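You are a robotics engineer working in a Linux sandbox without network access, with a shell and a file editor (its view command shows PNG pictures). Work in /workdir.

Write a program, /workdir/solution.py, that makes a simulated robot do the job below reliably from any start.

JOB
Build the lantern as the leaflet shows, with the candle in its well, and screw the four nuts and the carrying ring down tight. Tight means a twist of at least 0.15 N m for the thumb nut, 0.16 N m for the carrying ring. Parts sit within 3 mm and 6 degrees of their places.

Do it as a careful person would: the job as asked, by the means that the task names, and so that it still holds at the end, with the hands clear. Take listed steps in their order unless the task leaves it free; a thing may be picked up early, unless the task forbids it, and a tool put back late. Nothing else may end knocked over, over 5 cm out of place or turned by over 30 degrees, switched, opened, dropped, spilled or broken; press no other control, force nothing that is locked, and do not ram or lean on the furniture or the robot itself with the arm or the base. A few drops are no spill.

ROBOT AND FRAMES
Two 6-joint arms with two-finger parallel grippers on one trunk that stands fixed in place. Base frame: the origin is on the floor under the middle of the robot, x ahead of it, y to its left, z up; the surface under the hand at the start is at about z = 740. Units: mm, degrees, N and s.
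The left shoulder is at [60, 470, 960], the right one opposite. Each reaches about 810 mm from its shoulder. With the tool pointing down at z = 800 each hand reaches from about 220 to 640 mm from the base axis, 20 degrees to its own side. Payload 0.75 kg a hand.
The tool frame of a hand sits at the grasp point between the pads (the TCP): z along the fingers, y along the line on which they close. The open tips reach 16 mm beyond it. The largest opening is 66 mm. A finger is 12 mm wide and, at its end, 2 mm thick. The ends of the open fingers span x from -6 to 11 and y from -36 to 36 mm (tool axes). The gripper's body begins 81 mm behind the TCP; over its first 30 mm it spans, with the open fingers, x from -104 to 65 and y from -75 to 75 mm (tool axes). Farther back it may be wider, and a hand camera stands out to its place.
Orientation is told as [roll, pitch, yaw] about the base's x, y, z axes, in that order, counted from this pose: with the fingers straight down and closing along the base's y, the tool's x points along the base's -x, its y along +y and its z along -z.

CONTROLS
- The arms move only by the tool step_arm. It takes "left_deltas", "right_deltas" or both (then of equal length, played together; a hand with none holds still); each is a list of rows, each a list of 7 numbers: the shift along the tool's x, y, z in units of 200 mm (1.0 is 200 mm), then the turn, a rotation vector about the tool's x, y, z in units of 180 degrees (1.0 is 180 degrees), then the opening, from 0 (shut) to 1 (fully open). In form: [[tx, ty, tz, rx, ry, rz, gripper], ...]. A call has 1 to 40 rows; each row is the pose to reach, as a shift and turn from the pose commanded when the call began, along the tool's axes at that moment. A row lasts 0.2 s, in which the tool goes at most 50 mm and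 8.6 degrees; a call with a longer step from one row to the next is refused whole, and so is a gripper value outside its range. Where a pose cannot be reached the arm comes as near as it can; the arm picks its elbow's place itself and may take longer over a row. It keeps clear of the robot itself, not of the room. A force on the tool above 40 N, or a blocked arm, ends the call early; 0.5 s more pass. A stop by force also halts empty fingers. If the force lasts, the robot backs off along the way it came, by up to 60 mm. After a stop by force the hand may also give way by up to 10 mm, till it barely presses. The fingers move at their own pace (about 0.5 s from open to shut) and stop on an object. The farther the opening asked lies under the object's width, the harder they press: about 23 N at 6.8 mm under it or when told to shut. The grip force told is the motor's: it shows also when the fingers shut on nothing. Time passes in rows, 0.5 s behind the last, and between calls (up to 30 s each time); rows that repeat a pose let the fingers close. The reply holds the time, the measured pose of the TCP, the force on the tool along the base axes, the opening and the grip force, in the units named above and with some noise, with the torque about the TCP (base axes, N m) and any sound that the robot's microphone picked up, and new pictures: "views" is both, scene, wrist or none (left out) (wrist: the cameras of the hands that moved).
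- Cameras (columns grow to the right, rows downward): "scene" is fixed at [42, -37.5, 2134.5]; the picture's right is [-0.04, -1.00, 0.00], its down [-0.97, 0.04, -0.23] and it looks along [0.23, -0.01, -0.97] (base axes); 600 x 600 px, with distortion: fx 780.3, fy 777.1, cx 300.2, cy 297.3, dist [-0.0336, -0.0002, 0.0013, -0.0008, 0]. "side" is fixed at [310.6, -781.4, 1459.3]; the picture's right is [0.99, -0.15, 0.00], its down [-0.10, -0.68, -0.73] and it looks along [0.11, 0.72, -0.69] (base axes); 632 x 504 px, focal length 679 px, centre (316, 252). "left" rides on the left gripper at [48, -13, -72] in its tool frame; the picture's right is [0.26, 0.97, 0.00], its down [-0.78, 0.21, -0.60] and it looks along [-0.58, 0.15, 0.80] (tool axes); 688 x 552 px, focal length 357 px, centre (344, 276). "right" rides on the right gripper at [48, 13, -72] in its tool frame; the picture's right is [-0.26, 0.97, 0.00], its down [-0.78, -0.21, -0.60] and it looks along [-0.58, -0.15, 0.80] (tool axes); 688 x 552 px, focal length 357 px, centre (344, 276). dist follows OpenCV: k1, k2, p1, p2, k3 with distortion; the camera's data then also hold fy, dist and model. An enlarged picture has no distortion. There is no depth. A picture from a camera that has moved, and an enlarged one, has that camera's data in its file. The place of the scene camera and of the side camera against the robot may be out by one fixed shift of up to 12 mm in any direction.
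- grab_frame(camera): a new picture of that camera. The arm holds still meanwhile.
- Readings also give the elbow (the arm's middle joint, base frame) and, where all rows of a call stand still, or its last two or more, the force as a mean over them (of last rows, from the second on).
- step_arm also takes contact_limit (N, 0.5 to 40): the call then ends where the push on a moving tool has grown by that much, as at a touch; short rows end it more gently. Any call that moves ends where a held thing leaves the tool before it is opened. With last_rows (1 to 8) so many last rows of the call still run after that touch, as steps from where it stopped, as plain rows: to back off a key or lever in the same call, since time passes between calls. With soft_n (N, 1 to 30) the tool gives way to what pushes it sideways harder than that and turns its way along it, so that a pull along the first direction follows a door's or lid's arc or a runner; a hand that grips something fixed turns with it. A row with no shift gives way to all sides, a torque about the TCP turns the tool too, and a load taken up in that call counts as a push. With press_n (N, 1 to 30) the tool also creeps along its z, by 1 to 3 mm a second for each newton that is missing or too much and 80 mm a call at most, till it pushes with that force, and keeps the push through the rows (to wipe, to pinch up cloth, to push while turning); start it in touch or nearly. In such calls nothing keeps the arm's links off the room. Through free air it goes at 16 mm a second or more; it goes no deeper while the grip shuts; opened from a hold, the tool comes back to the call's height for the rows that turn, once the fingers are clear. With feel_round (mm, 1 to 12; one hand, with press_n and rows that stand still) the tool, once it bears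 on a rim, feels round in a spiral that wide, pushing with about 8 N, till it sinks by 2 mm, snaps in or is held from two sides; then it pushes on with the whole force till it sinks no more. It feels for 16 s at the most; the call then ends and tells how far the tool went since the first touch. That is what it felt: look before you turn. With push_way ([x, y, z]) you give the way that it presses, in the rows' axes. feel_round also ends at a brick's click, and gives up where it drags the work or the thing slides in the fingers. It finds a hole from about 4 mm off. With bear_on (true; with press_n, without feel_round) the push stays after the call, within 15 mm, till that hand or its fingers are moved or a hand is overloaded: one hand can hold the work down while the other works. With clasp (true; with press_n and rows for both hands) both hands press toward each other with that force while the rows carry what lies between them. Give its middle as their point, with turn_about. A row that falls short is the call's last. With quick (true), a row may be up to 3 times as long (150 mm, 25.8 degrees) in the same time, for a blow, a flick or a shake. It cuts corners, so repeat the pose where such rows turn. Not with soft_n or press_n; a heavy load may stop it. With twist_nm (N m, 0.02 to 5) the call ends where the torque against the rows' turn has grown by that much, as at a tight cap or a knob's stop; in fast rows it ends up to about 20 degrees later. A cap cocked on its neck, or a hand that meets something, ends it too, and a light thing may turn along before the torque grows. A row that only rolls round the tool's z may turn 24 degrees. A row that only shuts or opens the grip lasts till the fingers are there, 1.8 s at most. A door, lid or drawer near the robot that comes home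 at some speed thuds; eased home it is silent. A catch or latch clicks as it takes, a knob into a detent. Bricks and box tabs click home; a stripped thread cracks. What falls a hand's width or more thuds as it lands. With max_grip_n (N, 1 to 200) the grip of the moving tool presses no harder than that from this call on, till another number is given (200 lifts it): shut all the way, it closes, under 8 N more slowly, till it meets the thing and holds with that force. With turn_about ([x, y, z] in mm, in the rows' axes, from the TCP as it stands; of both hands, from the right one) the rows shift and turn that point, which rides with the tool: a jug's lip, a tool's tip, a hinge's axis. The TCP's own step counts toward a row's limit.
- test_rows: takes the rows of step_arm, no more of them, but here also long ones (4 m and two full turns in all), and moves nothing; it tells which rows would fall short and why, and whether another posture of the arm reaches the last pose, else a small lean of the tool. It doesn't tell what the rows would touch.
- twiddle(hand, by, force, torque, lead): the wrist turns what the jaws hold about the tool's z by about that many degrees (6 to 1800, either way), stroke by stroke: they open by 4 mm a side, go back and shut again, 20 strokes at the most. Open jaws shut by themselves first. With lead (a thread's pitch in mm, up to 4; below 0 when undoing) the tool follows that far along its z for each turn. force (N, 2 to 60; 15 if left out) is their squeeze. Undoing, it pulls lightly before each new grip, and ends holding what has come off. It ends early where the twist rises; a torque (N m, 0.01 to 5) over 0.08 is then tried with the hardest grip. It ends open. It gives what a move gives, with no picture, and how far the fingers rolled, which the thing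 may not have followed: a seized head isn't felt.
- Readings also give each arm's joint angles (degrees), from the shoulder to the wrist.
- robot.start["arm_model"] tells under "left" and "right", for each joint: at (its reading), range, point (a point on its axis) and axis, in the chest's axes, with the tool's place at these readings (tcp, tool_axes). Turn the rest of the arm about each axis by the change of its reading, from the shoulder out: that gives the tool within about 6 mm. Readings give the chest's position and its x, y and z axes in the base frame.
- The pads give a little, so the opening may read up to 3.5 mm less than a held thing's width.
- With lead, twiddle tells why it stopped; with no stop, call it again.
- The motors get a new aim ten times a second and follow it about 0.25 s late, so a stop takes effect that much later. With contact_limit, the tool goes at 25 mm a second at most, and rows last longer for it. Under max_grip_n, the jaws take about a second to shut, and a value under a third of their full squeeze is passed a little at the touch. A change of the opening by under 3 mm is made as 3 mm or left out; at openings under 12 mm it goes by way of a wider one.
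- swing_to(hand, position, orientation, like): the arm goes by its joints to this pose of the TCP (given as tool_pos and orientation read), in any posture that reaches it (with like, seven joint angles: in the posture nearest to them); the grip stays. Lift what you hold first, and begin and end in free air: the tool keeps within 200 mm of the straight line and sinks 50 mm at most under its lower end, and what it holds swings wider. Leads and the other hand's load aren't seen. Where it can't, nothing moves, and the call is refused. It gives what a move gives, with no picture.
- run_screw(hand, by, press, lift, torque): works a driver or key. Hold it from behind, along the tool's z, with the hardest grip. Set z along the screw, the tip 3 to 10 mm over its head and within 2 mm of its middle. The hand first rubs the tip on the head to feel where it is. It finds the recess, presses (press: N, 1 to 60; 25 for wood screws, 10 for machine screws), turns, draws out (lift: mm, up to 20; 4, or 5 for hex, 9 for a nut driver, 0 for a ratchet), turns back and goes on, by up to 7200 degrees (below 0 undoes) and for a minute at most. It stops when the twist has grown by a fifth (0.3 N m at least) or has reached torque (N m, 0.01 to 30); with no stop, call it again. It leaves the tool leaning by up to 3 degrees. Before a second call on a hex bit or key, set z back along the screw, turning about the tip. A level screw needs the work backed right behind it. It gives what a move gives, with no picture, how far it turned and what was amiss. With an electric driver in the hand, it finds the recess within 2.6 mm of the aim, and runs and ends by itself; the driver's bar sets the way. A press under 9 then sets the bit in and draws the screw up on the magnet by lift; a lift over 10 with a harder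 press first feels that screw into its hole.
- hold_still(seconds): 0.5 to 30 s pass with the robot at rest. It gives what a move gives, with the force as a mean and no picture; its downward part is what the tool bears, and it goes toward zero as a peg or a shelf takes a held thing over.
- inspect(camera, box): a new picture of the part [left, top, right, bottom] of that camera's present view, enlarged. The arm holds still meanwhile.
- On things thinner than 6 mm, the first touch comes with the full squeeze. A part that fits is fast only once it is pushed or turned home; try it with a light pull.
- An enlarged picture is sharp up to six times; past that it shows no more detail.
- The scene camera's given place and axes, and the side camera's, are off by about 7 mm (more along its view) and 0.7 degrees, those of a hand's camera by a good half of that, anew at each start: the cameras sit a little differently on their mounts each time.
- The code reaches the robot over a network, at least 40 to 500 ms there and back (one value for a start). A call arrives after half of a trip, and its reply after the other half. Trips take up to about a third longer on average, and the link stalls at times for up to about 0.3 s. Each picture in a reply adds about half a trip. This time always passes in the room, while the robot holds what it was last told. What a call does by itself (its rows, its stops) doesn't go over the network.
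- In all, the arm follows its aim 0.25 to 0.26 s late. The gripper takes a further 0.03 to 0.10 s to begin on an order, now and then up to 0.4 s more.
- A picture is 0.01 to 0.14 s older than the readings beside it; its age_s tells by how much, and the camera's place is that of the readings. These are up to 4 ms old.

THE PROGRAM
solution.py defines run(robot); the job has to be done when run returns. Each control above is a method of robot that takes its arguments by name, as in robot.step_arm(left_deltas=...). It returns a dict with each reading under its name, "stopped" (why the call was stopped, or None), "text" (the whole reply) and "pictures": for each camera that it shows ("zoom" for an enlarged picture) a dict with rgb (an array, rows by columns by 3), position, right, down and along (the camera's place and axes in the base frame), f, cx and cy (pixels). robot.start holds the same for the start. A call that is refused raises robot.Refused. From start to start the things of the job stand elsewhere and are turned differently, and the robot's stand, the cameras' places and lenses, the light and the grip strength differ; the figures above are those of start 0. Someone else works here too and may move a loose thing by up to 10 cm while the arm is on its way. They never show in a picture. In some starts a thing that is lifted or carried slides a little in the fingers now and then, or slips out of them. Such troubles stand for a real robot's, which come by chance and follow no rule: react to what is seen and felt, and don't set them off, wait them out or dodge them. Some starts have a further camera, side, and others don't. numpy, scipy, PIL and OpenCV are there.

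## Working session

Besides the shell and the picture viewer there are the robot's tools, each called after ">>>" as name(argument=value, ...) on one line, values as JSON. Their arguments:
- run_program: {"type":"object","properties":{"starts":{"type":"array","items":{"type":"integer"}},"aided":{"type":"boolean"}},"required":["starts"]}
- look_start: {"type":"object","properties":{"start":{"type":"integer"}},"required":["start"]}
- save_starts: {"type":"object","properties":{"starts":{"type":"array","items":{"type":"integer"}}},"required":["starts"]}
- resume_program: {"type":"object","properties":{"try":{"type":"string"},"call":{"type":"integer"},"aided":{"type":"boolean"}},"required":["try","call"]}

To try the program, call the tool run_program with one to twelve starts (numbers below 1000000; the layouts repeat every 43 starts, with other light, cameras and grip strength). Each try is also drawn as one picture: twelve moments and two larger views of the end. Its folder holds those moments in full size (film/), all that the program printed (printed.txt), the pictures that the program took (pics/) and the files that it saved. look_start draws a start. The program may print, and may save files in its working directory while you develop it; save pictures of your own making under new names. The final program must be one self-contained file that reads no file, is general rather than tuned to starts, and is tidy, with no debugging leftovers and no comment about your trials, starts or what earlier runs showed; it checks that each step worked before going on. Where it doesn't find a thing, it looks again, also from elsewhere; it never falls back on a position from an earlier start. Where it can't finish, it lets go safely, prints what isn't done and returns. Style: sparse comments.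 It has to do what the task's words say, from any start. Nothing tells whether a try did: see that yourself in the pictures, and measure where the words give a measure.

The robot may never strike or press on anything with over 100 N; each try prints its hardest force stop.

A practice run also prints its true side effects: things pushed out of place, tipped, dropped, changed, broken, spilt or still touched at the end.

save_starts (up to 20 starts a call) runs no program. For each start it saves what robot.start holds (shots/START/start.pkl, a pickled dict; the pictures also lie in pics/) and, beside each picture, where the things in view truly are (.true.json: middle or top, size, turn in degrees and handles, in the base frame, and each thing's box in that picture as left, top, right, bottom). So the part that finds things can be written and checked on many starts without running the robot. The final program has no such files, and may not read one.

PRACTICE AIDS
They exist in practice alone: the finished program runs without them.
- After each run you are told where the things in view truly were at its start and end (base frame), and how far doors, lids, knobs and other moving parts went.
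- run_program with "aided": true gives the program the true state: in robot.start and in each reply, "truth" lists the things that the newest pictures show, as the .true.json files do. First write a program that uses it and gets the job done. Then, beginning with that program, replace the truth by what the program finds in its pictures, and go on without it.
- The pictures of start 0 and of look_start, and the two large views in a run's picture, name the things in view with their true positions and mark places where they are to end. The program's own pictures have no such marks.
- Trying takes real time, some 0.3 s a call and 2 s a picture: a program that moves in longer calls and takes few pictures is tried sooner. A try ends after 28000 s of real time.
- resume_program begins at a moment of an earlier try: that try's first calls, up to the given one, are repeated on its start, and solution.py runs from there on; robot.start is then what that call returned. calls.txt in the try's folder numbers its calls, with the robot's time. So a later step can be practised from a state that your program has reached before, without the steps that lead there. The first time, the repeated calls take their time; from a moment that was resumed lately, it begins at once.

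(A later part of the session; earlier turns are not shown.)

```bash
cd /workdir && cat dev/src/40_world.py dev/src/45_find.py
```

```text
# ---------------------------------------------------------------- what is where

FIT_NOISE = np.diag([0.08, 0.08, 0.08, 0.03, 0.03, 0.03]) ** 2
EDGE_ON_NOISE = np.diag([1.5, 0.08, 1.5, 0.03, 1.5, 0.03]) ** 2
ROUGH_NOISE = np.diag([1, 1, 2, 0.4, 0.4, 0.3]) ** 2


class Frame:
    """A pose in its parent's frame. Its error is six states of the world's Kalman filter."""

    def __init__(self, world, local, parent, sd):
        self.world, n = world, len(world.P)
        self.at = slice(n, n + 6)
        world.P = np.pad(world.P, (0, 6))
        world.frames.append(self)
        self.put(local, parent, sd)

    @property
    def T(self):
        return self.local if self.parent is None else self.parent.T @ self.local

    @property
    def p(self):
        return self.T[:3, 3]

    def put(self, local, parent, sd):
        self.local, self.parent = local, parent
        self.world.P[self.at] = self.world.P[:, self.at] = 0
        self.loosen(sd)

    def loosen(self, sd, about=np.eye(4)):
        A = adjoint(about)
        self.world.P[self.at, self.at] += A @ np.diag(np.square(sd)) @ A.T

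    def attach(self, parent):
        local, J = self.T, self.jacobian()
        if parent is not None:
            local, J = inv(parent.T) @ local, self.jacobian_in(parent)
        A = np.eye(len(self.world.P))
        A[self.at] = J
        self.local, self.parent, self.world.P = local, parent, A @ self.world.P @ A.T

    def own_jacobian(self):
        return np.eye(6)

    def jacobian(self):
        J = np.zeros((6, len(self.world.P)))
        if self.parent is not None:
            J = adjoint(inv(self.local)) @ self.parent.jacobian()
        J[:, self.at] = self.own_jacobian()
        return J

    def jacobian_in(self, other):
        return self.jacobian() - adjoint(inv(self.T) @ other.T) @ other.jacobian()

    def doubt_in(self, other):
        H = self.jacobian_in(other)
        return H @ self.world.P @ H.T

    def correct(self, x):
        self.local = self.local @ twist(x)

    def under(self, other):
        return self is other or (self.parent is not None and self.parent.under(other))


class Joints(Frame):
    """The wrist's flange, from the joints' readings and their unknown offsets."""

    def __init__(self, world, hand, q):
        self.hand, self.q, self.offsets = hand, q, np.zeros(6)
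        root = Frame(world, pose(shoulder(hand)), None, (4, 4, 4, 0.3, 0.3, 0.3))
        super().__init__(world, np.eye(4), root, (1, 1, 1.3, 2, 2.5, 2.5))
        self.correct(0)

    def correct(self, x):
        self.offsets = self.offsets + x
        self.local = shifted(forward(self.hand, self.q + self.offsets), -shoulder(self.hand))

    def own_jacobian(self):
        T, axes, points = chain(self.hand, self.q + self.offsets)
        return np.hstack([np.radians(np.cross(axes, T[:3, 3] - points)) @ T[:3, :3], axes @ T[:3, :3]]).T


class Body(Frame):
    def __init__(self, world, kind):
        super().__init__(world, np.eye(4), None, np.ones(6))
        self.kind, self.shape = kind, SHAPES[kind]
        self.found, self.tumbled, self.seat, self.pinch = False, False, None, None

    @property
    def middle(self):
        return apply(self.T, self.shape.middle)

    def solids(self):
        return [(self.T, s) for s in self.shape.solids]

    def load(self):
        """This body and all that stands on it."""
        return [self] + [b for group in self.world.parts.values() for b in group if b is not self and b.under(self)]

    def nudge(self, shift, turn, lift=0.0, lean=0.0):
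        """Allows for a move along the table, and perhaps a little off it."""
        self.loosen((shift, shift, lift, lean, lean, turn), inv(self.T) @ pose(self.middle))
        if lean_of(self.T) > 30:
            self.loosen((0.3, 0.3, 0.3, 2, 2, 12))

    def slacken(self, by, slide=0):
        """Allows for a held body's shifting and turning between the pads."""
        turn = 0.4 if self.kind in ("nut", "cowl") else 1.0
        sd = by * np.array([0.8, 0.25, 0.6, turn, turn, 0.5 * turn]) + slide * np.array([2, 0, 2, 0, 6, 0])
        self.loosen(sd, inv(self.local) @ pose(PAD))
        self.loosen((0, 0, 0, 0, 0, 6 * by * (self.kind == "ring")))

    def square(self, tool):
        """Allows for the pads' laying a held body flat between them."""
        local = inv(tool.T) @ self.T
        at, squeezed = apply(local @ self.pinch, PAD), local[:3, :3] @ self.pinch[:3, 1]
        self.put(shifted(turned(local, np.degrees(np.cross(squeezed, Y)), at), -at[1] * Y), tool, np.zeros(6))
        self.slacken(1.5)

    def distrust(self, level):
        """Allows for a slip in the fingers or a push."""
        if self.parent in self.world.tools:
            self.slacken(2.5, level)
        else:
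            self.nudge(3.3 * level, 7 * level, *2 * [0.7 * level * (self.parent is not None)])

    def rest(self, T, shift=2.0, turn=2.0):
        self.put(T, None, np.zeros(6))
        self.nudge(shift, turn, *((0.1, 0.03) if lean_of(T) < 1 else (0.7, 6)))
        self.seat = None
        for body in self.load():
            body.found = True

    def forget(self):
        self.put(self.T, None, np.ones(6))
        self.seat = None
        for body in self.load():
            body.found = False


class Seat:
    """Where a part belongs, and how far above that it first meets what guides it."""

    def __init__(self, kind, parent, local, period, entry):
        self.kind, self.parent, self.local, self.period, self.entry = kind, parent, local, period, entry
        self.bite = {"ring": 1.3, "nut": 2.5, "candle": 2.5}.get(kind, 4.5)
        self.leeway = 6.0 if kind == "pane" else 2.9
        self.thread, self.tight = kind in ("nut", "ring"), False

    @property
    def T(self):
        return self.parent.T @ self.local

    @property
    def body(self):
        return next((b for b in self.parent.world.parts[self.kind] if b.seat is self), None)

    @property
    def holder(self):
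        return self.parent.parent or self.parent

    @property
    def done(self):
        return self.body is not None and self.tight == self.thread

    @property
    def empty(self):
        return not any(b.found and b.parent not in b.world.tools and norm(b.p - self.T[:3, 3]) < 15
                       for b in self.parent.world.parts[self.kind])

    def targets(self, T=None):
        T = self.T if T is None else T
        return [T @ flat(0, 0, (self.entry - 4) * self.thread, yaw) for yaw in range(0, 360, self.period or 15)]

    def nearest(self, body):
        yaw = yaw_of(inv(self.T) @ body.T)
        return self.T @ flat(0, 0, 0, yaw - wrap(yaw, self.period) if self.period else yaw)

    def miss(self, body):
        return untwist(inv(self.nearest(body)) @ body.T)

    def sunk(self, body):
        """How far a body's foot has gone in; of a wide one, its highest corner."""
        P = body.shape.points * (self.kind in ("pane", "roof"))
        return self.entry - apply(inv(self.T) @ body.T, P[P[:, 2] < 0.1])[:, 2].max()

    def guides(self, body):
        x = self.miss(body)
        return (norm(x[:2]) < self.leeway + 0.6 and 0.6 * self.bite < self.sunk(body) < self.entry + 4
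                and norm(x[3:5]) < 12 and abs(x[5]) < (25 if self.kind == "post" else 6))

    def holds(self, body):
        x = self.miss(body)
        return norm(x[:2]) < self.leeway and abs(x[2]) < 2.7 and norm(x[3:]) < 5.5

    def takes(self, body):
        return self.guides(body) if self.thread else self.holds(body)


class World:
    def __init__(self):
        self.P, self.frames, self.arms = np.zeros((0, 0)), [], {}
        self.parts = {kind: [Body(self, kind) for _ in range(4 if kind in ("post", "pane", "nut") else 1)]
                      for kind in SHAPES}
        base, roof, board, rack = map(self.one, ("base", "roof", "board", "rack"))
        self.seats = {
            "post": [Seat("post", base, flat(50 * a, 50 * b, 19, 180 + 90 * k), 360, 138) for k, (a, b) in enumerate(CORNERS)],
            "candle": [Seat("candle", base, flat(0, 0, 19), 0, 5)],
            "pane": [Seat("pane", base, flat(0, 0, 24, 90 * k) @ flat(0, 50, 0), 180, 115) for k in range(4)],
            "roof": [Seat("roof", base, flat(0, 0, 139), 90, 18)],
            "cowl": [Seat("cowl", roof, flat(0, 0, 44), 0, 24)],
            "nut": [Seat("nut", base, flat(50 * a, 50 * b, 147), 0, 10) for a, b in CORNERS],
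            "ring": [Seat("ring", roof, flat(0, 0, 60), 0, 8)]}
        self.slots = {"post": [Seat("post", board, flat(35 * a, 35 * b, 10), 90, 26) for a, b in CORNERS],
                      "pane": [Seat("pane", rack, flat(x, 0, 6, 90), 180, 14) for x in (-75, -25, 25, 75)]}
        for kind, sd in (("post", (0.5, 0.5, 0.2, 0.1, 0.1, 1)), ("pane", (1, 0.4, 0.2, 1, 0.1, 0.3))):
            for body, slot in zip(self.parts[kind], self.slots[kind]):
                body.put(slot.local, slot.parent, sd)

    @property
    def bodies(self):
        return [b for group in self.parts.values() for b in group if b.found]

    @property
    def tools(self):
        return [arm.tool for arm in self.arms.values()]

    def one(self, kind):
        return self.parts[kind][0]

    def absorb(self, H, cov, x, info):
        """Takes in the best twist x of a measurement with the prior cov and the information info."""
        prior = np.linalg.inv(cov)
        gain = self.P @ H.T @ prior
        self.P = self.P - gain @ (cov - np.linalg.inv(info + prior)) @ gain.T
        self.P = (self.P + self.P.T) / 2
        step = gain @ x
        for frame in self.frames:
            frame.correct(step[frame.at])

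    def assume(self, body, T, sd):
        """Takes in that a body lies within sd of the pose T, which rides with its parent."""
        H = body.jacobian_in(body.parent)
        cov, info = H @ self.P @ H.T + FIT_NOISE, np.diag(1 / np.square(sd))
        self.absorb(H, cov, np.linalg.solve(info + np.linalg.inv(cov), info @ untwist(inv(body.T) @ T)), info)

    def screens(self, camera, but=()):
        """What may hide an edge: solids in the camera's frame, each with a margin."""
        back = inv(camera.T)
        found = [(back @ T, s, 0.5) for b in self.bodies if b not in but and not b.shape.clear for T, s in b.solids()]
        found.append((back, PLATFORM, 3))
        for arm in self.arms.values():
            if camera is arm.camera:
                found += [(back @ T, s, -2 if but and but[0].shape.clear else 0.6) for T, s in arm.fingers(arm.T)]
            else:
                found += [(back @ T, s, 5) for T, s in arm.solids()]
        return found

    @staticmethod
    def unhidden(view, P, screens):
        """Which of the points P, in the camera's frame, show in the view."""
        ok = (P[:, 2] > 15) & view.inside(view.pixels(P))
        rays, far = unit(P), norm(P)
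        for T, solid, margin in screens:
            middle = apply(T, solid.middle)
            reach = solid.radius + margin
            near = ok & (norm(np.cross(rays, middle)) < reach) & (far > norm(middle) - reach)
            if near.any():
                back = inv(T)
                ok[near] = ~solid.hides(apply(back, P[near]), back[:3, 3], margin)
        return ok

    def edges(self, view, parts, screens):
        """A function that gives the visible edge points of some rigidly joined shapes at a pose."""
        def visible(T):
            found = []
            for k, (shape, local) in enumerate(parts):
                P, G, group = shape.outline(inv(T @ local)[:3, 3])
                found.append((apply(local, P), G @ local[:3, :3].T, group + 100 * k))
            P, G, group = map(np.concatenate, zip(*found))
            own = [(T @ local, s, -0.15) for shape, local in parts if not shape.clear for s in shape.solids]
            ok = self.unhidden(view, apply(T, P), screens + own)
            return P[ok], G[ok], group[ok]
        return visible

    def fit(self, view, camera, bodies, noise=FIT_NOISE, near=None):
        """Fits bodies as one rigid group, looking no farther than near (mm and degrees) if that is given."""
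        first = bodies[0]
        H = first.jacobian_in(camera)
        cov = spread = H @ self.P @ H.T + noise
        if near is not None:
            A = adjoint(pose(first.shape.middle))
            spread = np.linalg.inv(np.linalg.inv(cov) + np.linalg.inv(A @ np.diag(np.repeat(near, 3) ** 2.0) @ A.T))
        edges = self.edges(view, [(b.shape, inv(first.T) @ b.T) for b in bodies], self.screens(camera, bodies))
        fit = match(view, inv(camera.T) @ first.T, edges, cov, spread)
        fit.H, fit.cov = H, cov
        return fit

    def prefer(self, view, camera, body, others, bonus, noise=FIT_NOISE):
        """Moves a body to one of some other local poses if that fits clearly better. Tells whether it did."""
        options, scores = [body.local] + others, []
        for body.local in options:
            fit = self.fit(view, camera, [body], noise)
            scores.append(fit.hits - 0.65 * fit.count - 0.3 * fit.surprise + bonus * (not scores))
        body.local = options[int(np.argmax(scores))]
        return body.local is not options[0]

    def measure(self, view, camera, bodies, least=0.55, wary=False, **options):
        """As fit, and a good fit corrects the estimate. If wary, a poor fit gives way to a clearly better one farther off."""
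        fit, P = self.fit(view, camera, bodies, **options), self.P
        fit.good = fit.passes(least)
        for level in (1, 3) if wary else ():
            if fit.good and fit.share > 0.72:
                break
            self.P = self.P.copy()
            bodies[0].distrust(level)
            other = self.fit(view, camera, bodies, **options)
            better = other.merit > fit.merit + fit.good * (4 + 0.08 * fit.count)
            if better and other.passes(least + 0.08) and other.hits > 12 + 4 * level:
                fit, P, other.good = other, self.P, True
        self.P = P
        if fit.good:
            self.absorb(fit.H, fit.cov, fit.x, fit.info)
        return fit


# ---------------------------------------------------------------- finding things

# Bounds on log(green), log(red / blue) and log(red / green), all against the table's grey.
BROWN, WOOD = ((-1.6, 0.07, 0.05), (-0.42, 0.42, 0.25)), ((-0.5, 0.24, 0.06), (0.4, 0.65, 0.23))
WHITE, GREY = ((0.08, -0.16, -0.08), (1, 0.14, 0.06)), ((-0.55, -0.07, -0.04), (0.18, 0.08, 0.04))
COLOURS = {"base": BROWN, "roof": BROWN, "board": WOOD, "rack": WOOD, "leaflet": WHITE, "post": WHITE, "pane": WHITE,
           "candle": ((-0.25, 0.085, -0.02), (0.7, 0.27, 0.085)), "cowl": ((-2.5, 0.55, 0.36), (0.6, 1.7, 0.85)),
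           "nut": ((-1.8, 0.68, 0.08), (0.9, 2.4, 0.35)), "ring": ((-4, -0.3, -0.15), (-0.58, 0.07, 0.05))}
AREA = ((150, -760), (800, 640))


def grid(lo, hi, step, z=TABLE):
    x, y = np.meshgrid(np.arange(lo[0], hi[0], step), np.arange(lo[1], hi[1], step), indexing="ij")
    return np.dstack([x, y, np.full(x.shape, z, float)])


def resting(kind, turn):
    R = rot(turn)
    return pose(-(SHAPES[kind].points @ R[2]).min() * Z, R)


def ways_to_rest(kind):
    """A part's stable poses on a table, the usual one first, each with the turn after which it looks the same."""
    turns = {"base": [((0, 0, 0), 90)], "board": [((0, 0, 0), 90)], "rack": [((0, 0, 0), 180)],
             "roof": [((0, 0, 0), 90)], "pane": [((90, 0, 0), 180)],
             "post": [((0, 0, 0), 90), ((90, 0, 0), 180)], "ring": [((104, 0, 0), 360), ((0, 0, 0), 180)],
             "candle": [((0, 0, 0), 0), ((90, 0, 0), 360)], "cowl": [((0, 0, 0), 0), ((180, 0, 0), 0)],
             "nut": [((0, 0, 0), 0), ((180, 0, 0), 0), ((90, 0, 0), 180)]}
    return [(resting(kind, turn), period) for turn, period in turns[kind]]


def level(T, ways):
    """The stable pose that is nearest to T."""
    rest = max((r for r, _ in ways), key=lambda r: r[2, :3] @ T[2, :3])
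    return pose((*T[:2, 3], TABLE + rest[2, 3]), rot((0, 0, yaw_of(T @ inv(rest)))) @ rest[:3, :3])


class Sight:
    """A picture with its camera, and what of the table it shows."""

    def __init__(self, world, view, camera, enlarge=None):
        self.world, self.view, self.camera, self.enlarge = world, view, camera, enlarge
        P = grid((250, -400), (650, 400), 8).reshape(-1, 3)
        colours = view.lookup(view.soft, self.pixels(P[self.shows(P)]))
        colours = colours if len(colours) > 200 else view.soft[::4, ::4].reshape(-1, 3)
        plain = (colours[:, 1] > 75) & (np.ptp(colours, axis=1) < 0.18 * colours[:, 1])
        grey = np.median(colours[plain] if plain.any() else colours, 0)
        r, g, b = np.log((view.soft + 2) / (grey + 2)).transpose(2, 0, 1)
        self.tones = np.dstack([g, r - b, r - g])

    def pixels(self, P):
        return self.view.pixels(apply(inv(self.camera.T), P))

    def shows(self, P, but=()):
        return self.world.unhidden(self.view, apply(inv(self.camera.T), P), self.world.screens(self.camera, but))

    def mask(self, bounds):
        return ((self.tones > bounds[0]) & (self.tones < bounds[1])).all(2).astype(np.float32)

    def unexplained(self, kind):
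        """Where the kind's colour shows and no known thing of that colour accounts for it."""
        mask = self.mask(COLOURS[kind])
        known = [(T, s) for b in self.world.bodies if COLOURS[b.kind] == COLOURS[kind] for T, s in b.solids()]
        known += [(T, s) for arm in self.world.arms.values() for T, s in arm.solids()] + [(np.eye(4), PLATFORM)]
        for T, solid in known:
            P = apply(inv(self.camera.T) @ T, solid.points)
            if P[:, 2].min() > 5:
                outline = cv2.convexHull(np.clip(self.view.pixels(P), -5000, 5000).astype(np.int32))
                cv2.fillConvexPoly(mask, outline, 0)
        return mask

    def blobs(self, kind, ways, area=AREA):
        """Poses on the table at which a part would cover its colour, with the table round it; the best first."""
        view, shape = self.view, SHAPES[kind]
        own, table = self.unexplained(kind), self.mask(GREY)
        solids = shape.solids if kind == "ring" else shape.solids[:1]
        size = 2 * max(s.radius for s in solids)
        inner = np.vstack([s.middle + 0.8 * (s.skin(size / 7) - s.middle) for s in solids])
        inner = inner[rng.permutation(len(inner))[:70]]
        hull, middle = np.vstack([s.points for s in solids]), shape.middle
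        places = grid(*area, np.clip(size / 16, 2.5, 16)).reshape(-1, 3)
        places = places[apply(inv(self.camera.T), places)[:, 2] > 30]
        places = places[view.inside(self.pixels(places), -view.w / 4)]
        if not len(places):
            return []
        scale = view.f[0] / np.median(norm(places - self.camera.p))
        near = cv2.blur(own, (max(3, int(size * scale * 0.7)),) * 2)
        outward = np.array([heading(a)[:2] for a in range(0, 360, 24)])
        found = []
        for rest, period in ways:
            at = places[view.lookup(near, self.pixels(places + apply(rest, middle)[2] * Z)) > 0.12]
            for yaw in np.arange(-period / 2, period / 2, 10) if period else [0]:
                T = flat(0, 0, 0, yaw) @ shifted(rest, -apply(rest, middle) * (1, 1, 0))
                uv = self.pixels(at[:, None] + apply(T, inner))
                seen = view.inside(uv, 0)
                score = (view.lookup(own, uv) * seen).sum(1) / np.maximum(seen.sum(1), 0.7 * len(inner))
                best = np.argsort(-score)[:400]
                uv = self.pixels(at[best, None] + apply(T, hull))
                corners = np.take_along_axis(uv, (uv @ outward.T).argmax(1)[..., None], 1)
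                uv = corners + (1.5 + 3 * scale) * outward
                score = score[best] * (0.45 + 0.55 * view.lookup(table, uv).mean(1)) - 0.5 * view.lookup(own, uv).mean(1)
                found += [(s, at[k], T) for s, k in zip(score, best) if s > 0.2]
        picked = []
        for score, place, T in sorted(found, key=lambda f: -f[0]):
            if len(picked) < 8 and all(norm(place - other) > 0.6 * size for _, other, _ in picked):
                picked.append((score, place, T))
        return [(score, shifted(T, place)) for score, place, T in picked]

    def close_up(self, bodies):
        """An enlarged picture of the bodies, if the camera is far from them."""
        if self.enlarge is None:
            return self.view
        uv = self.pixels(np.vstack([apply(b.T, b.shape.points) for b in bodies]))
        half = int(np.clip(np.ptp(uv, axis=0).max() / 2 + 14, 55, 220))
        u, v = np.clip((uv.min(0) + uv.max(0)) / 2, half, (self.view.w - half, self.view.h - half)).astype(int).tolist()
        return self.enlarge([u - half, v - half, u + half, v + half])

    def confirms(self, body, least=0.6, near=None):
        group = body.load()
        return self.world.measure(self.close_up(group), self.camera, group, least, noise=ROUGH_NOISE, near=near).good

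    def finds_in(self, body, seats):
        """Looks for a lost body in some seats or slots."""
        for seat in seats:
            body.put(seat.local @ flat(0, 0, 4 * seat.thread), seat.parent, (0.7, 0.7, 2.5, 0.7, 0.7, 2))
            body.found = True
            if self.confirms(body, 0.7):
                return True
        body.forget()
        return False

    def track(self, body):
        """Finds a body that was pushed away, with all that stands on it, by its edges."""
        start, trials = body.T, []
        for shift in grid((-90, -90), (91, 91), 45, 0).reshape(-1, 3):
            body.rest(shifted(start, shift), 40, 20)
            fit = self.world.fit(self.view, self.camera, body.load(), ROUGH_NOISE, (20, 12))
            trials.append((fit.hits / (fit.count + 15), body.T @ twist(fit.x)))
        body.rest(level(max(trials, key=lambda t: t[0])[1], ways_to_rest(body.kind)), 20, 10)
        if not self.confirms(body, near=(4, 4)):
            body.rest(start, 6, 4)

    def discover(self, body, ways, area=AREA):
        """Looks for a body that is not yet found, by its colour first and then by its edges."""
        trials, group = [], body.load()
        for score, T in self.blobs(body.kind, ways, area):
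            body.rest(T, 40, 30)
            if self.shows(apply(T, body.shape.points), group + self.world.parts["pane"]).mean() > 0.3:
                fit = self.world.fit(self.view, self.camera, group, ROUGH_NOISE, (6, 6))
                trials.append((score + fit.hits / (fit.count + 10), T @ twist(fit.x) if fit.share > 0.5 else T))
        for score, T in sorted(trials, key=lambda t: -t[0])[:3]:
            body.rest(level(T, ways), 40, 30)
            if score > 0.7 and self.confirms(body, near=(5, 8)):
                return True
        body.forget()
        return False

    def table_front(self):
        """How near to the robot the table is seen to come."""
        nearest = min(apply(b.T, b.shape.points)[:, 0].min() for b in self.world.bodies)
        P = grid((150, -380), (nearest + 8, 380), 3)[::-1]
        seen = self.shows(P.reshape(-1, 3)).reshape(P.shape[:2])
        tone = self.view.lookup(self.tones[..., 0], self.pixels(P))
        for k in range(2, len(P) - 2):
            both = seen[k - 2:k + 3].all(0)
            if both.sum() < 30 or np.median(np.ptp(tone[k - 2:k + 3, both], axis=0)) > 0.06:
                return min(P[k, 0, 0], nearest)
        return min(170, nearest)

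    def find_leaflet(self):
        """It stands behind the parts and faces the robot."""
        leaflet, white = self.world.one("leaflet"), self.mask(WHITE)
        places = np.array([b.p for b in self.world.bodies])
        inner = leaflet.shape.middle + 0.95 * (leaflet.shape.solids[0].skin(25) - leaflet.shape.middle)
        trials = []
        for x in (20, 90, 160):
            for y in (-100, 0, 100, 200):
                leaflet.rest(flat(places[:, 0].max() + x, self.world.one("base").p[1] + y, TABLE), 200, 15)
                fit = self.world.fit(self.view, self.camera, [leaflet], near=(40, 9))
                T = leaflet.T @ twist(fit.x)
                trials.append((fit.hits / (fit.count + 15) + 0.5 * self.view.lookup(white, self.pixels(apply(T, inner))).mean(), T))
        score, T = max(trials, key=lambda t: t[0])
        leaflet.rest(flat(*T[:2, 3], TABLE, yaw_of(T)), 4, 1)
        if score < 0.6:
            leaflet.forget()
        return leaflet.found
```

```bash
cd /workdir && cat dev/src/50_arm.py dev/hj.py dev/ld.py
```

```text
# ---------------------------------------------------------------- the arms

FRICTION = np.array([0.15, 0.65, 0.3, 0.15, 0.2, 0.2])
STIFFNESS = np.array([43, 265, 227, 78, 37, 10.4])
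LOWEST = np.array([-150, -95, 25, -110, 12, -165])
HIGHEST = np.array([150, 66, 170, 110, 121, 165])
PARKED = np.array([-70.0, -35, 110, 0, 95, -50])
FLEX = np.array([0.3, 0.3, 0.3, 0.06, 0.06, 0.06])


def between(A, B, t):
    return pose(A[:3, 3] + t * (B[:3, 3] - A[:3, 3]), A[:3, :3] @ rot(t * rotvec(inv(A) @ B)))


def strides(arms, a, b):
    """The aims that lead from a to b in rows that are short enough."""
    x = np.array([untwist(inv(forward(arm.hand, p)) @ forward(arm.hand, q)) for arm, p, q in zip(arms, a, b)])
    ends = np.linspace(a, b, 2 + int(max(norm(x[:, :3]).max() / 46, norm(x[:, 3:]).max() / 8)))
    return [b] if len(ends) == 2 else [aim for p, q in zip(ends, ends[1:]) for aim in strides(arms, p, q)]


def play(paths, free=True, **options):
    """Takes arms along paths of joint readings, leading each joint by its friction. Returns why they stopped, if so."""
    arms = list(paths)
    count = max(map(len, paths.values()))
    todo = [np.array([paths[arm][min(k, len(paths[arm]) - 1)] for arm in arms]) for k in range(count)]
    while todo:
        start = before = np.array([arm.q for arm in arms])
        aims = [np.array([arm.aim for arm in arms])]
        lead = aims[0] - start
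        while todo and len(aims) < 36:
            lead = np.clip(lead + 4 * (todo[0] - before), -FRICTION, FRICTION)
            before = todo.pop(0)
            aims += strides(arms, aims[-1], before + lead)
        if len(aims) > 41:
            todo.insert(0, before)
        aims = np.array(aims[1:41])
        rows = {arm.hand + "_deltas": arm.rows(aims[:, k]) for k, arm in enumerate(arms)}
        reply = arms[0].robot.step_arm(**rows, **options)
        for k, arm in enumerate(arms):
            arm.read(reply)
            arm.aim = arm.q.copy() if reply["stopped"] else aims[-1, k]
            if free and not reply["stopped"]:
                lag = arm.aim - arm.q
                stuck = lag - np.clip(lag, -1.3 * FRICTION, 1.3 * FRICTION)
                arm.aim = arm.aim - np.where(abs(arm.q - start[k]) > 0.15, 0.7 * (lag - lead[k]), stuck)
        if reply["stopped"]:
            return reply["stopped"]
    return None


class Arm:
    def __init__(self, robot, world, hand):
        self.robot, self.world, self.hand = robot, world, hand
        read = self.read_pose(robot.start)
        self.mount = inv(read) @ View(robot.start["pictures"][hand]).told
        self.joints = Joints(world, hand, inverse(hand, read))
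        self.wrist = Frame(world, np.eye(4), self.joints, (1.2, 1.2, 0.7, 0.3, 0.3, 0.3))
        self.tool = Frame(world, np.eye(4), self.wrist, FLEX)
        self.camera = Frame(world, self.mount, self.tool, (2.8, 2.8, 4.9, 0.25, 0.25, 0.25))
        self.aim = self.q.copy()
        self.read(robot.start)
        self.opening, self.width, self.view = MAX_GAP, 0.0, None
        world.arms[hand] = self

    @property
    def q(self):
        return self.joints.q

    @property
    def T(self):
        return self.tool.T

    @property
    def held(self):
        return next((b for b in self.world.bodies if b.parent is self.tool), None)

    @property
    def parked(self):
        return abs(self.q - PARKED).max() < 8

    @property
    def gripping(self):
        return self.opening == 0 and max(self.width - 4.5, 0.6) < self.gap < self.width + 2.5

    def read_pose(self, reply):
        turn = Rotation.from_euler("xyz", reply[self.hand + "_orientation"], degrees=True)
        return pose(reply[self.hand + "_tool_pos"], turn.as_matrix() @ TOOL_DOWN)

    def read(self, reply):
        self.gap = reply[self.hand + "_finger_gap"]
        self.force = np.array(reply.get(self.hand + "_mean force", reply[self.hand + "_contact_force"]))
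        self.torque = reply[self.hand + "_moment"][2]
        self.arrive(self.read_pose(reply), np.delete(reply[self.hand + "_joint angles"], 2))
        return reply

    def arrive(self, read, near):
        q = inverse(self.hand, read, near)
        keep, at = np.exp(-norm(q - self.q) / 40), self.tool.at
        self.world.P[at] *= keep
        self.world.P[:, at] *= keep
        self.tool.loosen(FLEX * np.sqrt(1 - keep ** 2))
        self.tool.local = twist(keep * untwist(self.tool.local))
        self.joints.q = q
        self.joints.correct(0)

    def picture(self):
        self.view = View(self.robot.grab_frame(camera=self.hand)["pictures"][self.hand])
        self.arrive(self.view.told @ inv(self.mount), self.q)
        return self.view

    def sight_fingers(self, view):
        """Fixes the camera's place on the hand by the fingertips in its picture."""
        H = self.tool.jacobian_in(self.camera)
        cov = H @ self.world.P @ H.T + FIT_NOISE
        edges = self.world.edges(view, [(fingertips_shape(self.gap), np.eye(4))], [])
        fit = match(view, inv(self.camera.local), edges, cov, cov)
        if fit.share > 0.7:
            self.world.absorb(H, cov, fit.x, fit.info)
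        return fit.share > 0.7

    def fingers(self, T):
        return [(T @ pose(side * self.gap / 2 * Y), solid) for side, solid in FINGERS.items()]

    def solids(self, q=None):
        q = self.q if q is None else q
        T, points, limbs = self.pose_at(q), chain(self.hand, q + self.joints.offsets)[2], []
        for a, b in (points[1:3], points[2:4]):
            z = unit(b - a)
            y = unit(np.cross(Z, z))
            limbs.append((pose(a, np.array([np.cross(y, z), y, z]).T), LIMB))
        return self.fingers(T) + [(T, s) for s in PALM + [LENS]] + limbs

    def skin(self, q=None):
        return np.vstack([apply(T, solid.skin(20)) for T, solid in self.solids(q)])

    def solve(self, T):
        """The readings at which the tool truly has the pose T."""
        nominal = shifted(inv(self.joints.parent.T) @ T @ inv(self.wrist.local @ self.tool.local), shoulder(self.hand))
        return inverse(self.hand, nominal) - self.joints.offsets

    def pose_at(self, q):
        flange = shifted(forward(self.hand, q + self.joints.offsets), -shoulder(self.hand))
        return self.joints.parent.T @ flange @ self.wrist.local @ self.tool.local

    def strain(self, T):
        """How awkward each of the poses T is; infinite where the arm cannot take it."""
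        q = self.solve(T)
        cost = ((np.maximum(60 - q[..., 2], 0) / 20) ** 2 + (q[..., 3] / 70) ** 2 + ((180 - lean_of(T)) / 28) ** 2
                + (np.maximum(35 - q[..., 4], 0) / 15) ** 2 + (np.maximum(abs(q[..., 5]) - 110, 0) / 35) ** 2)
        return np.where(((q > LOWEST) & (q < HIGHEST)).all(-1), cost, np.inf)

    def play(self, path, **options):
        return play({self: path}, **options)

    def rows(self, aims):
        back = inv(forward(self.hand, self.aim))
        return [[*map(float, untwist(back @ forward(self.hand, q)) / (200, 200, 200, 180, 180, 180)),
                 self.opening / MAX_GAP] for q in aims]

    def line(self, T, step=30.0, start=None):
        A = self.T if start is None else start
        x = untwist(inv(A) @ T)
        n = int(max(1, np.ceil(norm(x[:3]) / step), np.ceil(norm(x[3:]) / min(6, step))))
        return [self.solve(between(A, T, (k + 1) / n)) for k in range(n)]

    def curve(self, corners, step=38.0):
        """Rows along straight pieces in joint space, eased at both ends."""
        qs = np.vstack([np.linspace(a, b, 25)[1:] for a, b in zip([self.q] + corners, corners)])
        qs = np.vstack([self.q, qs])
        poses = [forward(self.hand, q) for q in qs]
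        steps = np.array([untwist(inv(A) @ B) for A, B in zip(poses, poses[1:])])
        effort = np.max([norm(steps[:, :3]) / step, norm(steps[:, 3:]) / 7.2, abs(np.diff(qs, axis=0)).max(1) / 14], 0)
        effort = np.r_[0, np.cumsum(effort + 1e-9)]
        pace = np.ones(int(np.ceil(effort[-1])) + 1)
        pace[[0, -1]] = 0.5
        marks = np.cumsum(pace) / pace.sum() * effort[-1]
        return list(np.array([np.interp(marks, effort, q) for q in qs.T]).T)

    def move(self, T, step=30.0, **options):
        path = self.line(T, step)
        return self.play(path + path[-1:], **options)

    def settle(self, T, point=(0, 0, 0), within=0.6, tries=6):
        """Corrects until a point of the tool is within so many mm of where it lies with the tool at T."""
        for _ in range(tries):
            miss = apply(T, point) - apply(self.T, point)
            if norm(miss * (1, 1, 0.6)) < within and norm(rotvec(inv(self.T) @ T)) < 0.3 + within / 2:
                return True
            if self.move(T):
                break
        return False

    def sway(self, T, point, press, reach, turn=(0, 0), rows=12, lead_in=()):
        """Bears down from T with a force that grows from press[0] to press[1], while a point of the tool
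        sways by reach in all directions, rocks by turn[0] and twists by turn[1]."""
        q, at = self.solve(T), apply(T, point)
        _, axes, pivots = chain(self.hand, q + self.joints.offsets)
        J = np.cross(axes, at - pivots) / 1000
        give = np.degrees(J / STIFFNESS[:, None])
        soft = give[:, :2] * np.array([1, 0, 0, 1, 1, 1])[:, None]
        soft = soft @ np.linalg.inv(1000 * np.radians(J[:, :2].T @ soft))
        sink = -give[:, 2] + 0.5 * soft @ (1000 * np.radians(J[:, :2].T @ give[:, 2]))
        spin = np.array([self.solve(turned(T, axis, at)) - q for axis in (X, Y, Z)]).T
        path, phase = list(lead_in), rng.uniform(0, 360)
        for k in range(1, rows + 1):
            force, size = (np.interp(k, (1, rows), x) for x in (press, reach))
            side = np.sin(k * np.pi / 3) * heading(phase + 11 * k)
            angles = turn[0] * np.cross(side, Z) + turn[1] * np.sin(k * np.pi / 4) * Z
            path.append(q + force * sink + soft @ (size * side[:2]) + spin @ angles)
        return self.play(path + path[-1:], free=False)

    def roll(self, angle, step, **options):
        """Turns the wrist alone; a positive angle tightens."""
        ends = np.linspace(0, angle * SIDE[self.hand], int(abs(angle) / step) + 2)[1:]
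        aims = self.aim + np.outer(np.r_[ends, ends[-1]], np.arange(6) == 5)
        reply = self.read(self.robot.step_arm(**{self.hand + "_deltas": self.rows(aims)}, **options))
        self.aim = self.q.copy() if reply["stopped"] else aims[-1]
        return reply["stopped"]

    def bear(self, force):
        """Pushes what the hand holds with about this force."""
        _, axes, pivots = chain(self.hand, self.q + self.joints.offsets)
        levers = np.cross(axes, apply(self.T, PAD) - pivots) / 1000
        self.play([self.q + np.degrees(levers @ force / STIFFNESS)], free=False)

    def twist_felt(self):
        return np.mean([self.read(self.robot.hold_still(seconds=0.5))[self.hand + "_moment"][2] for _ in range(4)])

    def shut(self, width):
        self.width = width
        self.grip(0)

    def rise(self, height):
        self.move(self.pose_at(raised(self, self.T, self.T[2, 3] + height)), step=15)

    def grip(self, opening):
        self.opening = opening
        self.read(self.robot.step_arm(**{self.hand + "_deltas": self.rows([self.aim] * 2)}))
# dev harness for the Job: logging, overlays, checkpoints
from h import *
import functools,os,traceback,glob
class D: robot=None; job=None; fits=[]; truth=None; n0=0; save=True; depth=0; plans=False
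def L(*a): D.robot.note('  '*D.depth+' '.join(str(x) for x in a))
_m=World.measure
def measure(s,view,camera,bodies,*a,**k):
    f=_m(s,view,camera,bodies,*a,**k); f.body=bodies[0]; f.n=len(bodies); D.fits.append(f); return f
World.measure=measure
def fs(f): return f"{f.body.kind}{'+' if f.n>1 else ''}:{f.share:.2f}/{f.count}{'' if f.good else '!'}{f'(s{f.surprise:.0f})' if f.surprise>14 else ''}"
def jpg(view,fits,name):
    overlay(view,fits,name+'.jpg')
def true_of(b):
    c=[t for k,T,t in true_poses(D.robot.truth or []) if k==b.kind]
    if not c: return ''
    t=min(c,key=lambda t:norm(np.array(t['centre'])-b.middle)); return f"true {t['centre']} z{t['foot_top_z'][0]} y{t['yaw']:.0f} t{t['tilt']}"
_look=Hands.look
def look_(s,arm,*w,**k):
    D.fits=[]; r=_look(s,arm,*w,**k); jpg(arm.view,D.fits,f'v{D.robot.n:04d}')
    o=f"LOOK {arm.hand[0]} v{D.robot.n} {' '.join(fs(f) for f in D.fits if (f.count>12 and not(f.good and f.body.kind in('rack','board'))) or f.body in w)}"
    for b in w[-1:]:
        seats=[x for x in s.seats.get(b.kind,[]) if x.parent.found]
        x=min(seats,key=lambda x:norm(x.T[:2,3]-b.p[:2])) if seats else None
        o+=f" | miss {np.round(x.miss(b),1).tolist()}" if x and norm(x.T[:2,3]-b.p[:2])<25 else f" | at {np.round(b.middle,1).tolist()} y{yaw_of(b.T):.0f}"
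        o+=' '+true_of(b)
    if len(w)>1 and w[0].kind=='base': o+=' B'+true_of(w[0])[5:].replace('z740.0 ','')
    L(o); return r
Hands.look=look_
_disc=Sight.discover
def disc(s,body,*a,**k):
    D.fits=[]; r=_disc(s,body,*a,**k); L('DISCOVER',body.kind,r,np.round(body.middle).tolist(),*map(fs,D.fits)); return r
Sight.discover=disc
def traced(cls,name):
    f=getattr(cls,name)
    @functools.wraps(f)
    def g(s,*a,**k):
        L('>',name,*[x if isinstance(x,str) else getattr(x,'kind',None) or getattr(x,'hand',None) or '' for x in a]); D.depth+=1
        try: return f(s,*a,**k)
        except Trouble as e:
            if not getattr(e,'told',0): e.told=1; L('TROUBLE',e); print(f'#{D.robot.n} t{D.robot.t:.0f} trouble in {name}: {e}')
            raise
        finally: D.depth-=1
    setattr(cls,name,g)
for n in 'survey calibrate install peek make_room enter lower screw ferry stand_by move_base recover put_back set_down free_hands search'.split():
    for c in(Hands,Job):
        if n in c.__dict__: traced(c,n)
_pm=sol.plan_move
def pm(arms,body,T,*a,**k):
    t=time.time(); m=_pm(arms,body,T,*a,**k)
    if D.robot and m and D.plans: L(f'PLAN {body.kind} {m.arm.hand} cost {m.cost:.1f} tilt {180-lean_of(T@m.taken):.0f}/{180-lean_of(m.target@m.held):.0f} spot {np.round(apply(m.held,PAD)).tolist()} to {np.round(m.target[:3,3]).tolist()} {time.time()-t:.1f}s')
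    return m
sol.plan_move=pm
_fetch=Hands.reach_for
def fetch_(s,m,body):
    L(f'PLAN {body.kind} {m.arm.hand} cost {m.cost:.1f} tilt {180-lean_of(body.T@m.taken):.0f}/{180-lean_of(m.target@m.held):.0f} camz {(m.target@m.held)[2,0]:.2f} w{m.width} spot {np.round(apply(m.held,PAD)).tolist()} to {np.round(m.target[:3,3]).tolist()}'); return _fetch(s,m,body)
Hands.reach_for=fetch_
_tg=Job.tighten
def tg(arm):
    r=_tg(arm); L(f'TIGHTEN {r:.3f}'); D.tq.append(round(float(r),2)); return r
Job.tighten=staticmethod(tg); D.tq=[]
_rg=Hands.read_grooves
def rg(s,*a):
    r=_rg(s,*a)
    if r and s.surveyed: L('GROOVES changed')
    return r
Hands.read_grooves=rg
_adv=Job.advance
def adv(s):
    tag=s.unfinished()[0].kind if s.sited else 'prep'; _adv(s); checkpoint(s,tag)
    if D.stop and D.stop(s): raise KeyboardInterrupt
Job.advance=adv; D.stop=None
class Rec(Logged):
    truth=None; t=0
    def __getattr__(s,name):
        f=Logged.__getattr__(s,name)
        def call(**k):
            r=f(**k); s.truth=r.get('truth',s.truth); s.t=r.get('time_s',s.t); return r
        return call
def bind(job,robot):
    job.robot=robot
    for a in job.arms: a.robot=robot
def checkpoint(job,tag):
    r=job.robot; bind(job,None); v=[a.view for a in job.arms]
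    for a in job.arms: a.view=None
    pickle.dump(job,open(f'ck{r.n}.pkl','wb')); bind(job,r)
    for a,x in zip(job.arms,v): a.view=x
    L(f'CHECKPOINT {r.n} t{r.t} {tag}')
def begin(robot,ck=None):
    D.robot=robot=Rec(robot)
    if ck:
        job=pickle.load(open(f'/workdir/runs/{ck[0]}/ck{ck[1]}.pkl','rb')); bind(job,robot); robot.n=ck[1]
        for k,g in job.world.parts.items():
            for b in g: b.shape=SHAPES[k]
    else: job=Job(robot)
    D.job=job; return job
def cal(job):
    for a in job.arms: L('CAL',a.hand,a.joints.offsets,'wrist',untwist(a.wrist.local),'cam',untwist(inv(a.mount)@a.camera.local))
def scene_overlay(job,name='scene.jpg',cam='scene'):
    s=job.sight(cam); im=s.view.rgb[...,::-1].copy()
    for b in job.world.bodies: draw(im,s.view,s.camera,b)
    cv2.imwrite(name,im)

def finish(job,stop=None):
    D.stop=stop
    import builtins; sol.print=lambda *a,**k:(None if getattr(a[0],'told',0) else builtins.print(*a))
    try: job.build(); print('DONE' if not job.unfinished() else 'NOT DONE '+job.unfinished()[0].kind,f't{D.robot.t:.0f}',D.tq)
    except KeyboardInterrupt: print('stopped')
    except Exception as e: L(traceback.format_exc()); print(repr(e))
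    cal(job); L('CPU',time.process_time())
def resync(job,robot,n):
    job.robot.n=n
    for a in job.arms: a.read(robot.start); a.aim=a.q.copy(); a.opening=min(a.gap,66)
import sys,re; sys.path.insert(0,'/workdir/dev')
from hj import *
from PIL import Image
def load(run,n):
    calls=[int(l.split()[0]) for l in open(f'/workdir/runs/{run}/calls.txt') if 'grab_frame' in l or 'inspect' in l]
    pics=sorted((int(os.path.basename(p).split('_')[0]),p) for p in glob.glob(f'/workdir/runs/{run}/pics/*.png')); pics=[p for p in pics if p[0]]
    n=min(c for c in calls if c>=n); p=pics[calls.index(n)-len(calls)][1]
    d=json.load(open(p[:-3]+'json')); d['rgb']=np.array(Image.open(p).convert('RGB')); return View(d)
def ck(run,n):
    job=pickle.load(open(f'/workdir/runs/{run}/ck{n}.pkl','rb'))
    for k,g in job.world.parts.items():
        for b in g: b.shape=SHAPES[k]
    return job
def crop(v,u,w,s=4,g=.55):
    im=v.rgb[max(u[1]-w,0):max(u[1]-w,0)+2*w,u[0]-w:u[0]+w,::-1]; im=(255*(im/255.)**g).astype(np.uint8); return cv2.resize(im,None,fx=s,fy=s,interpolation=cv2.INTER_CUBIC)
```

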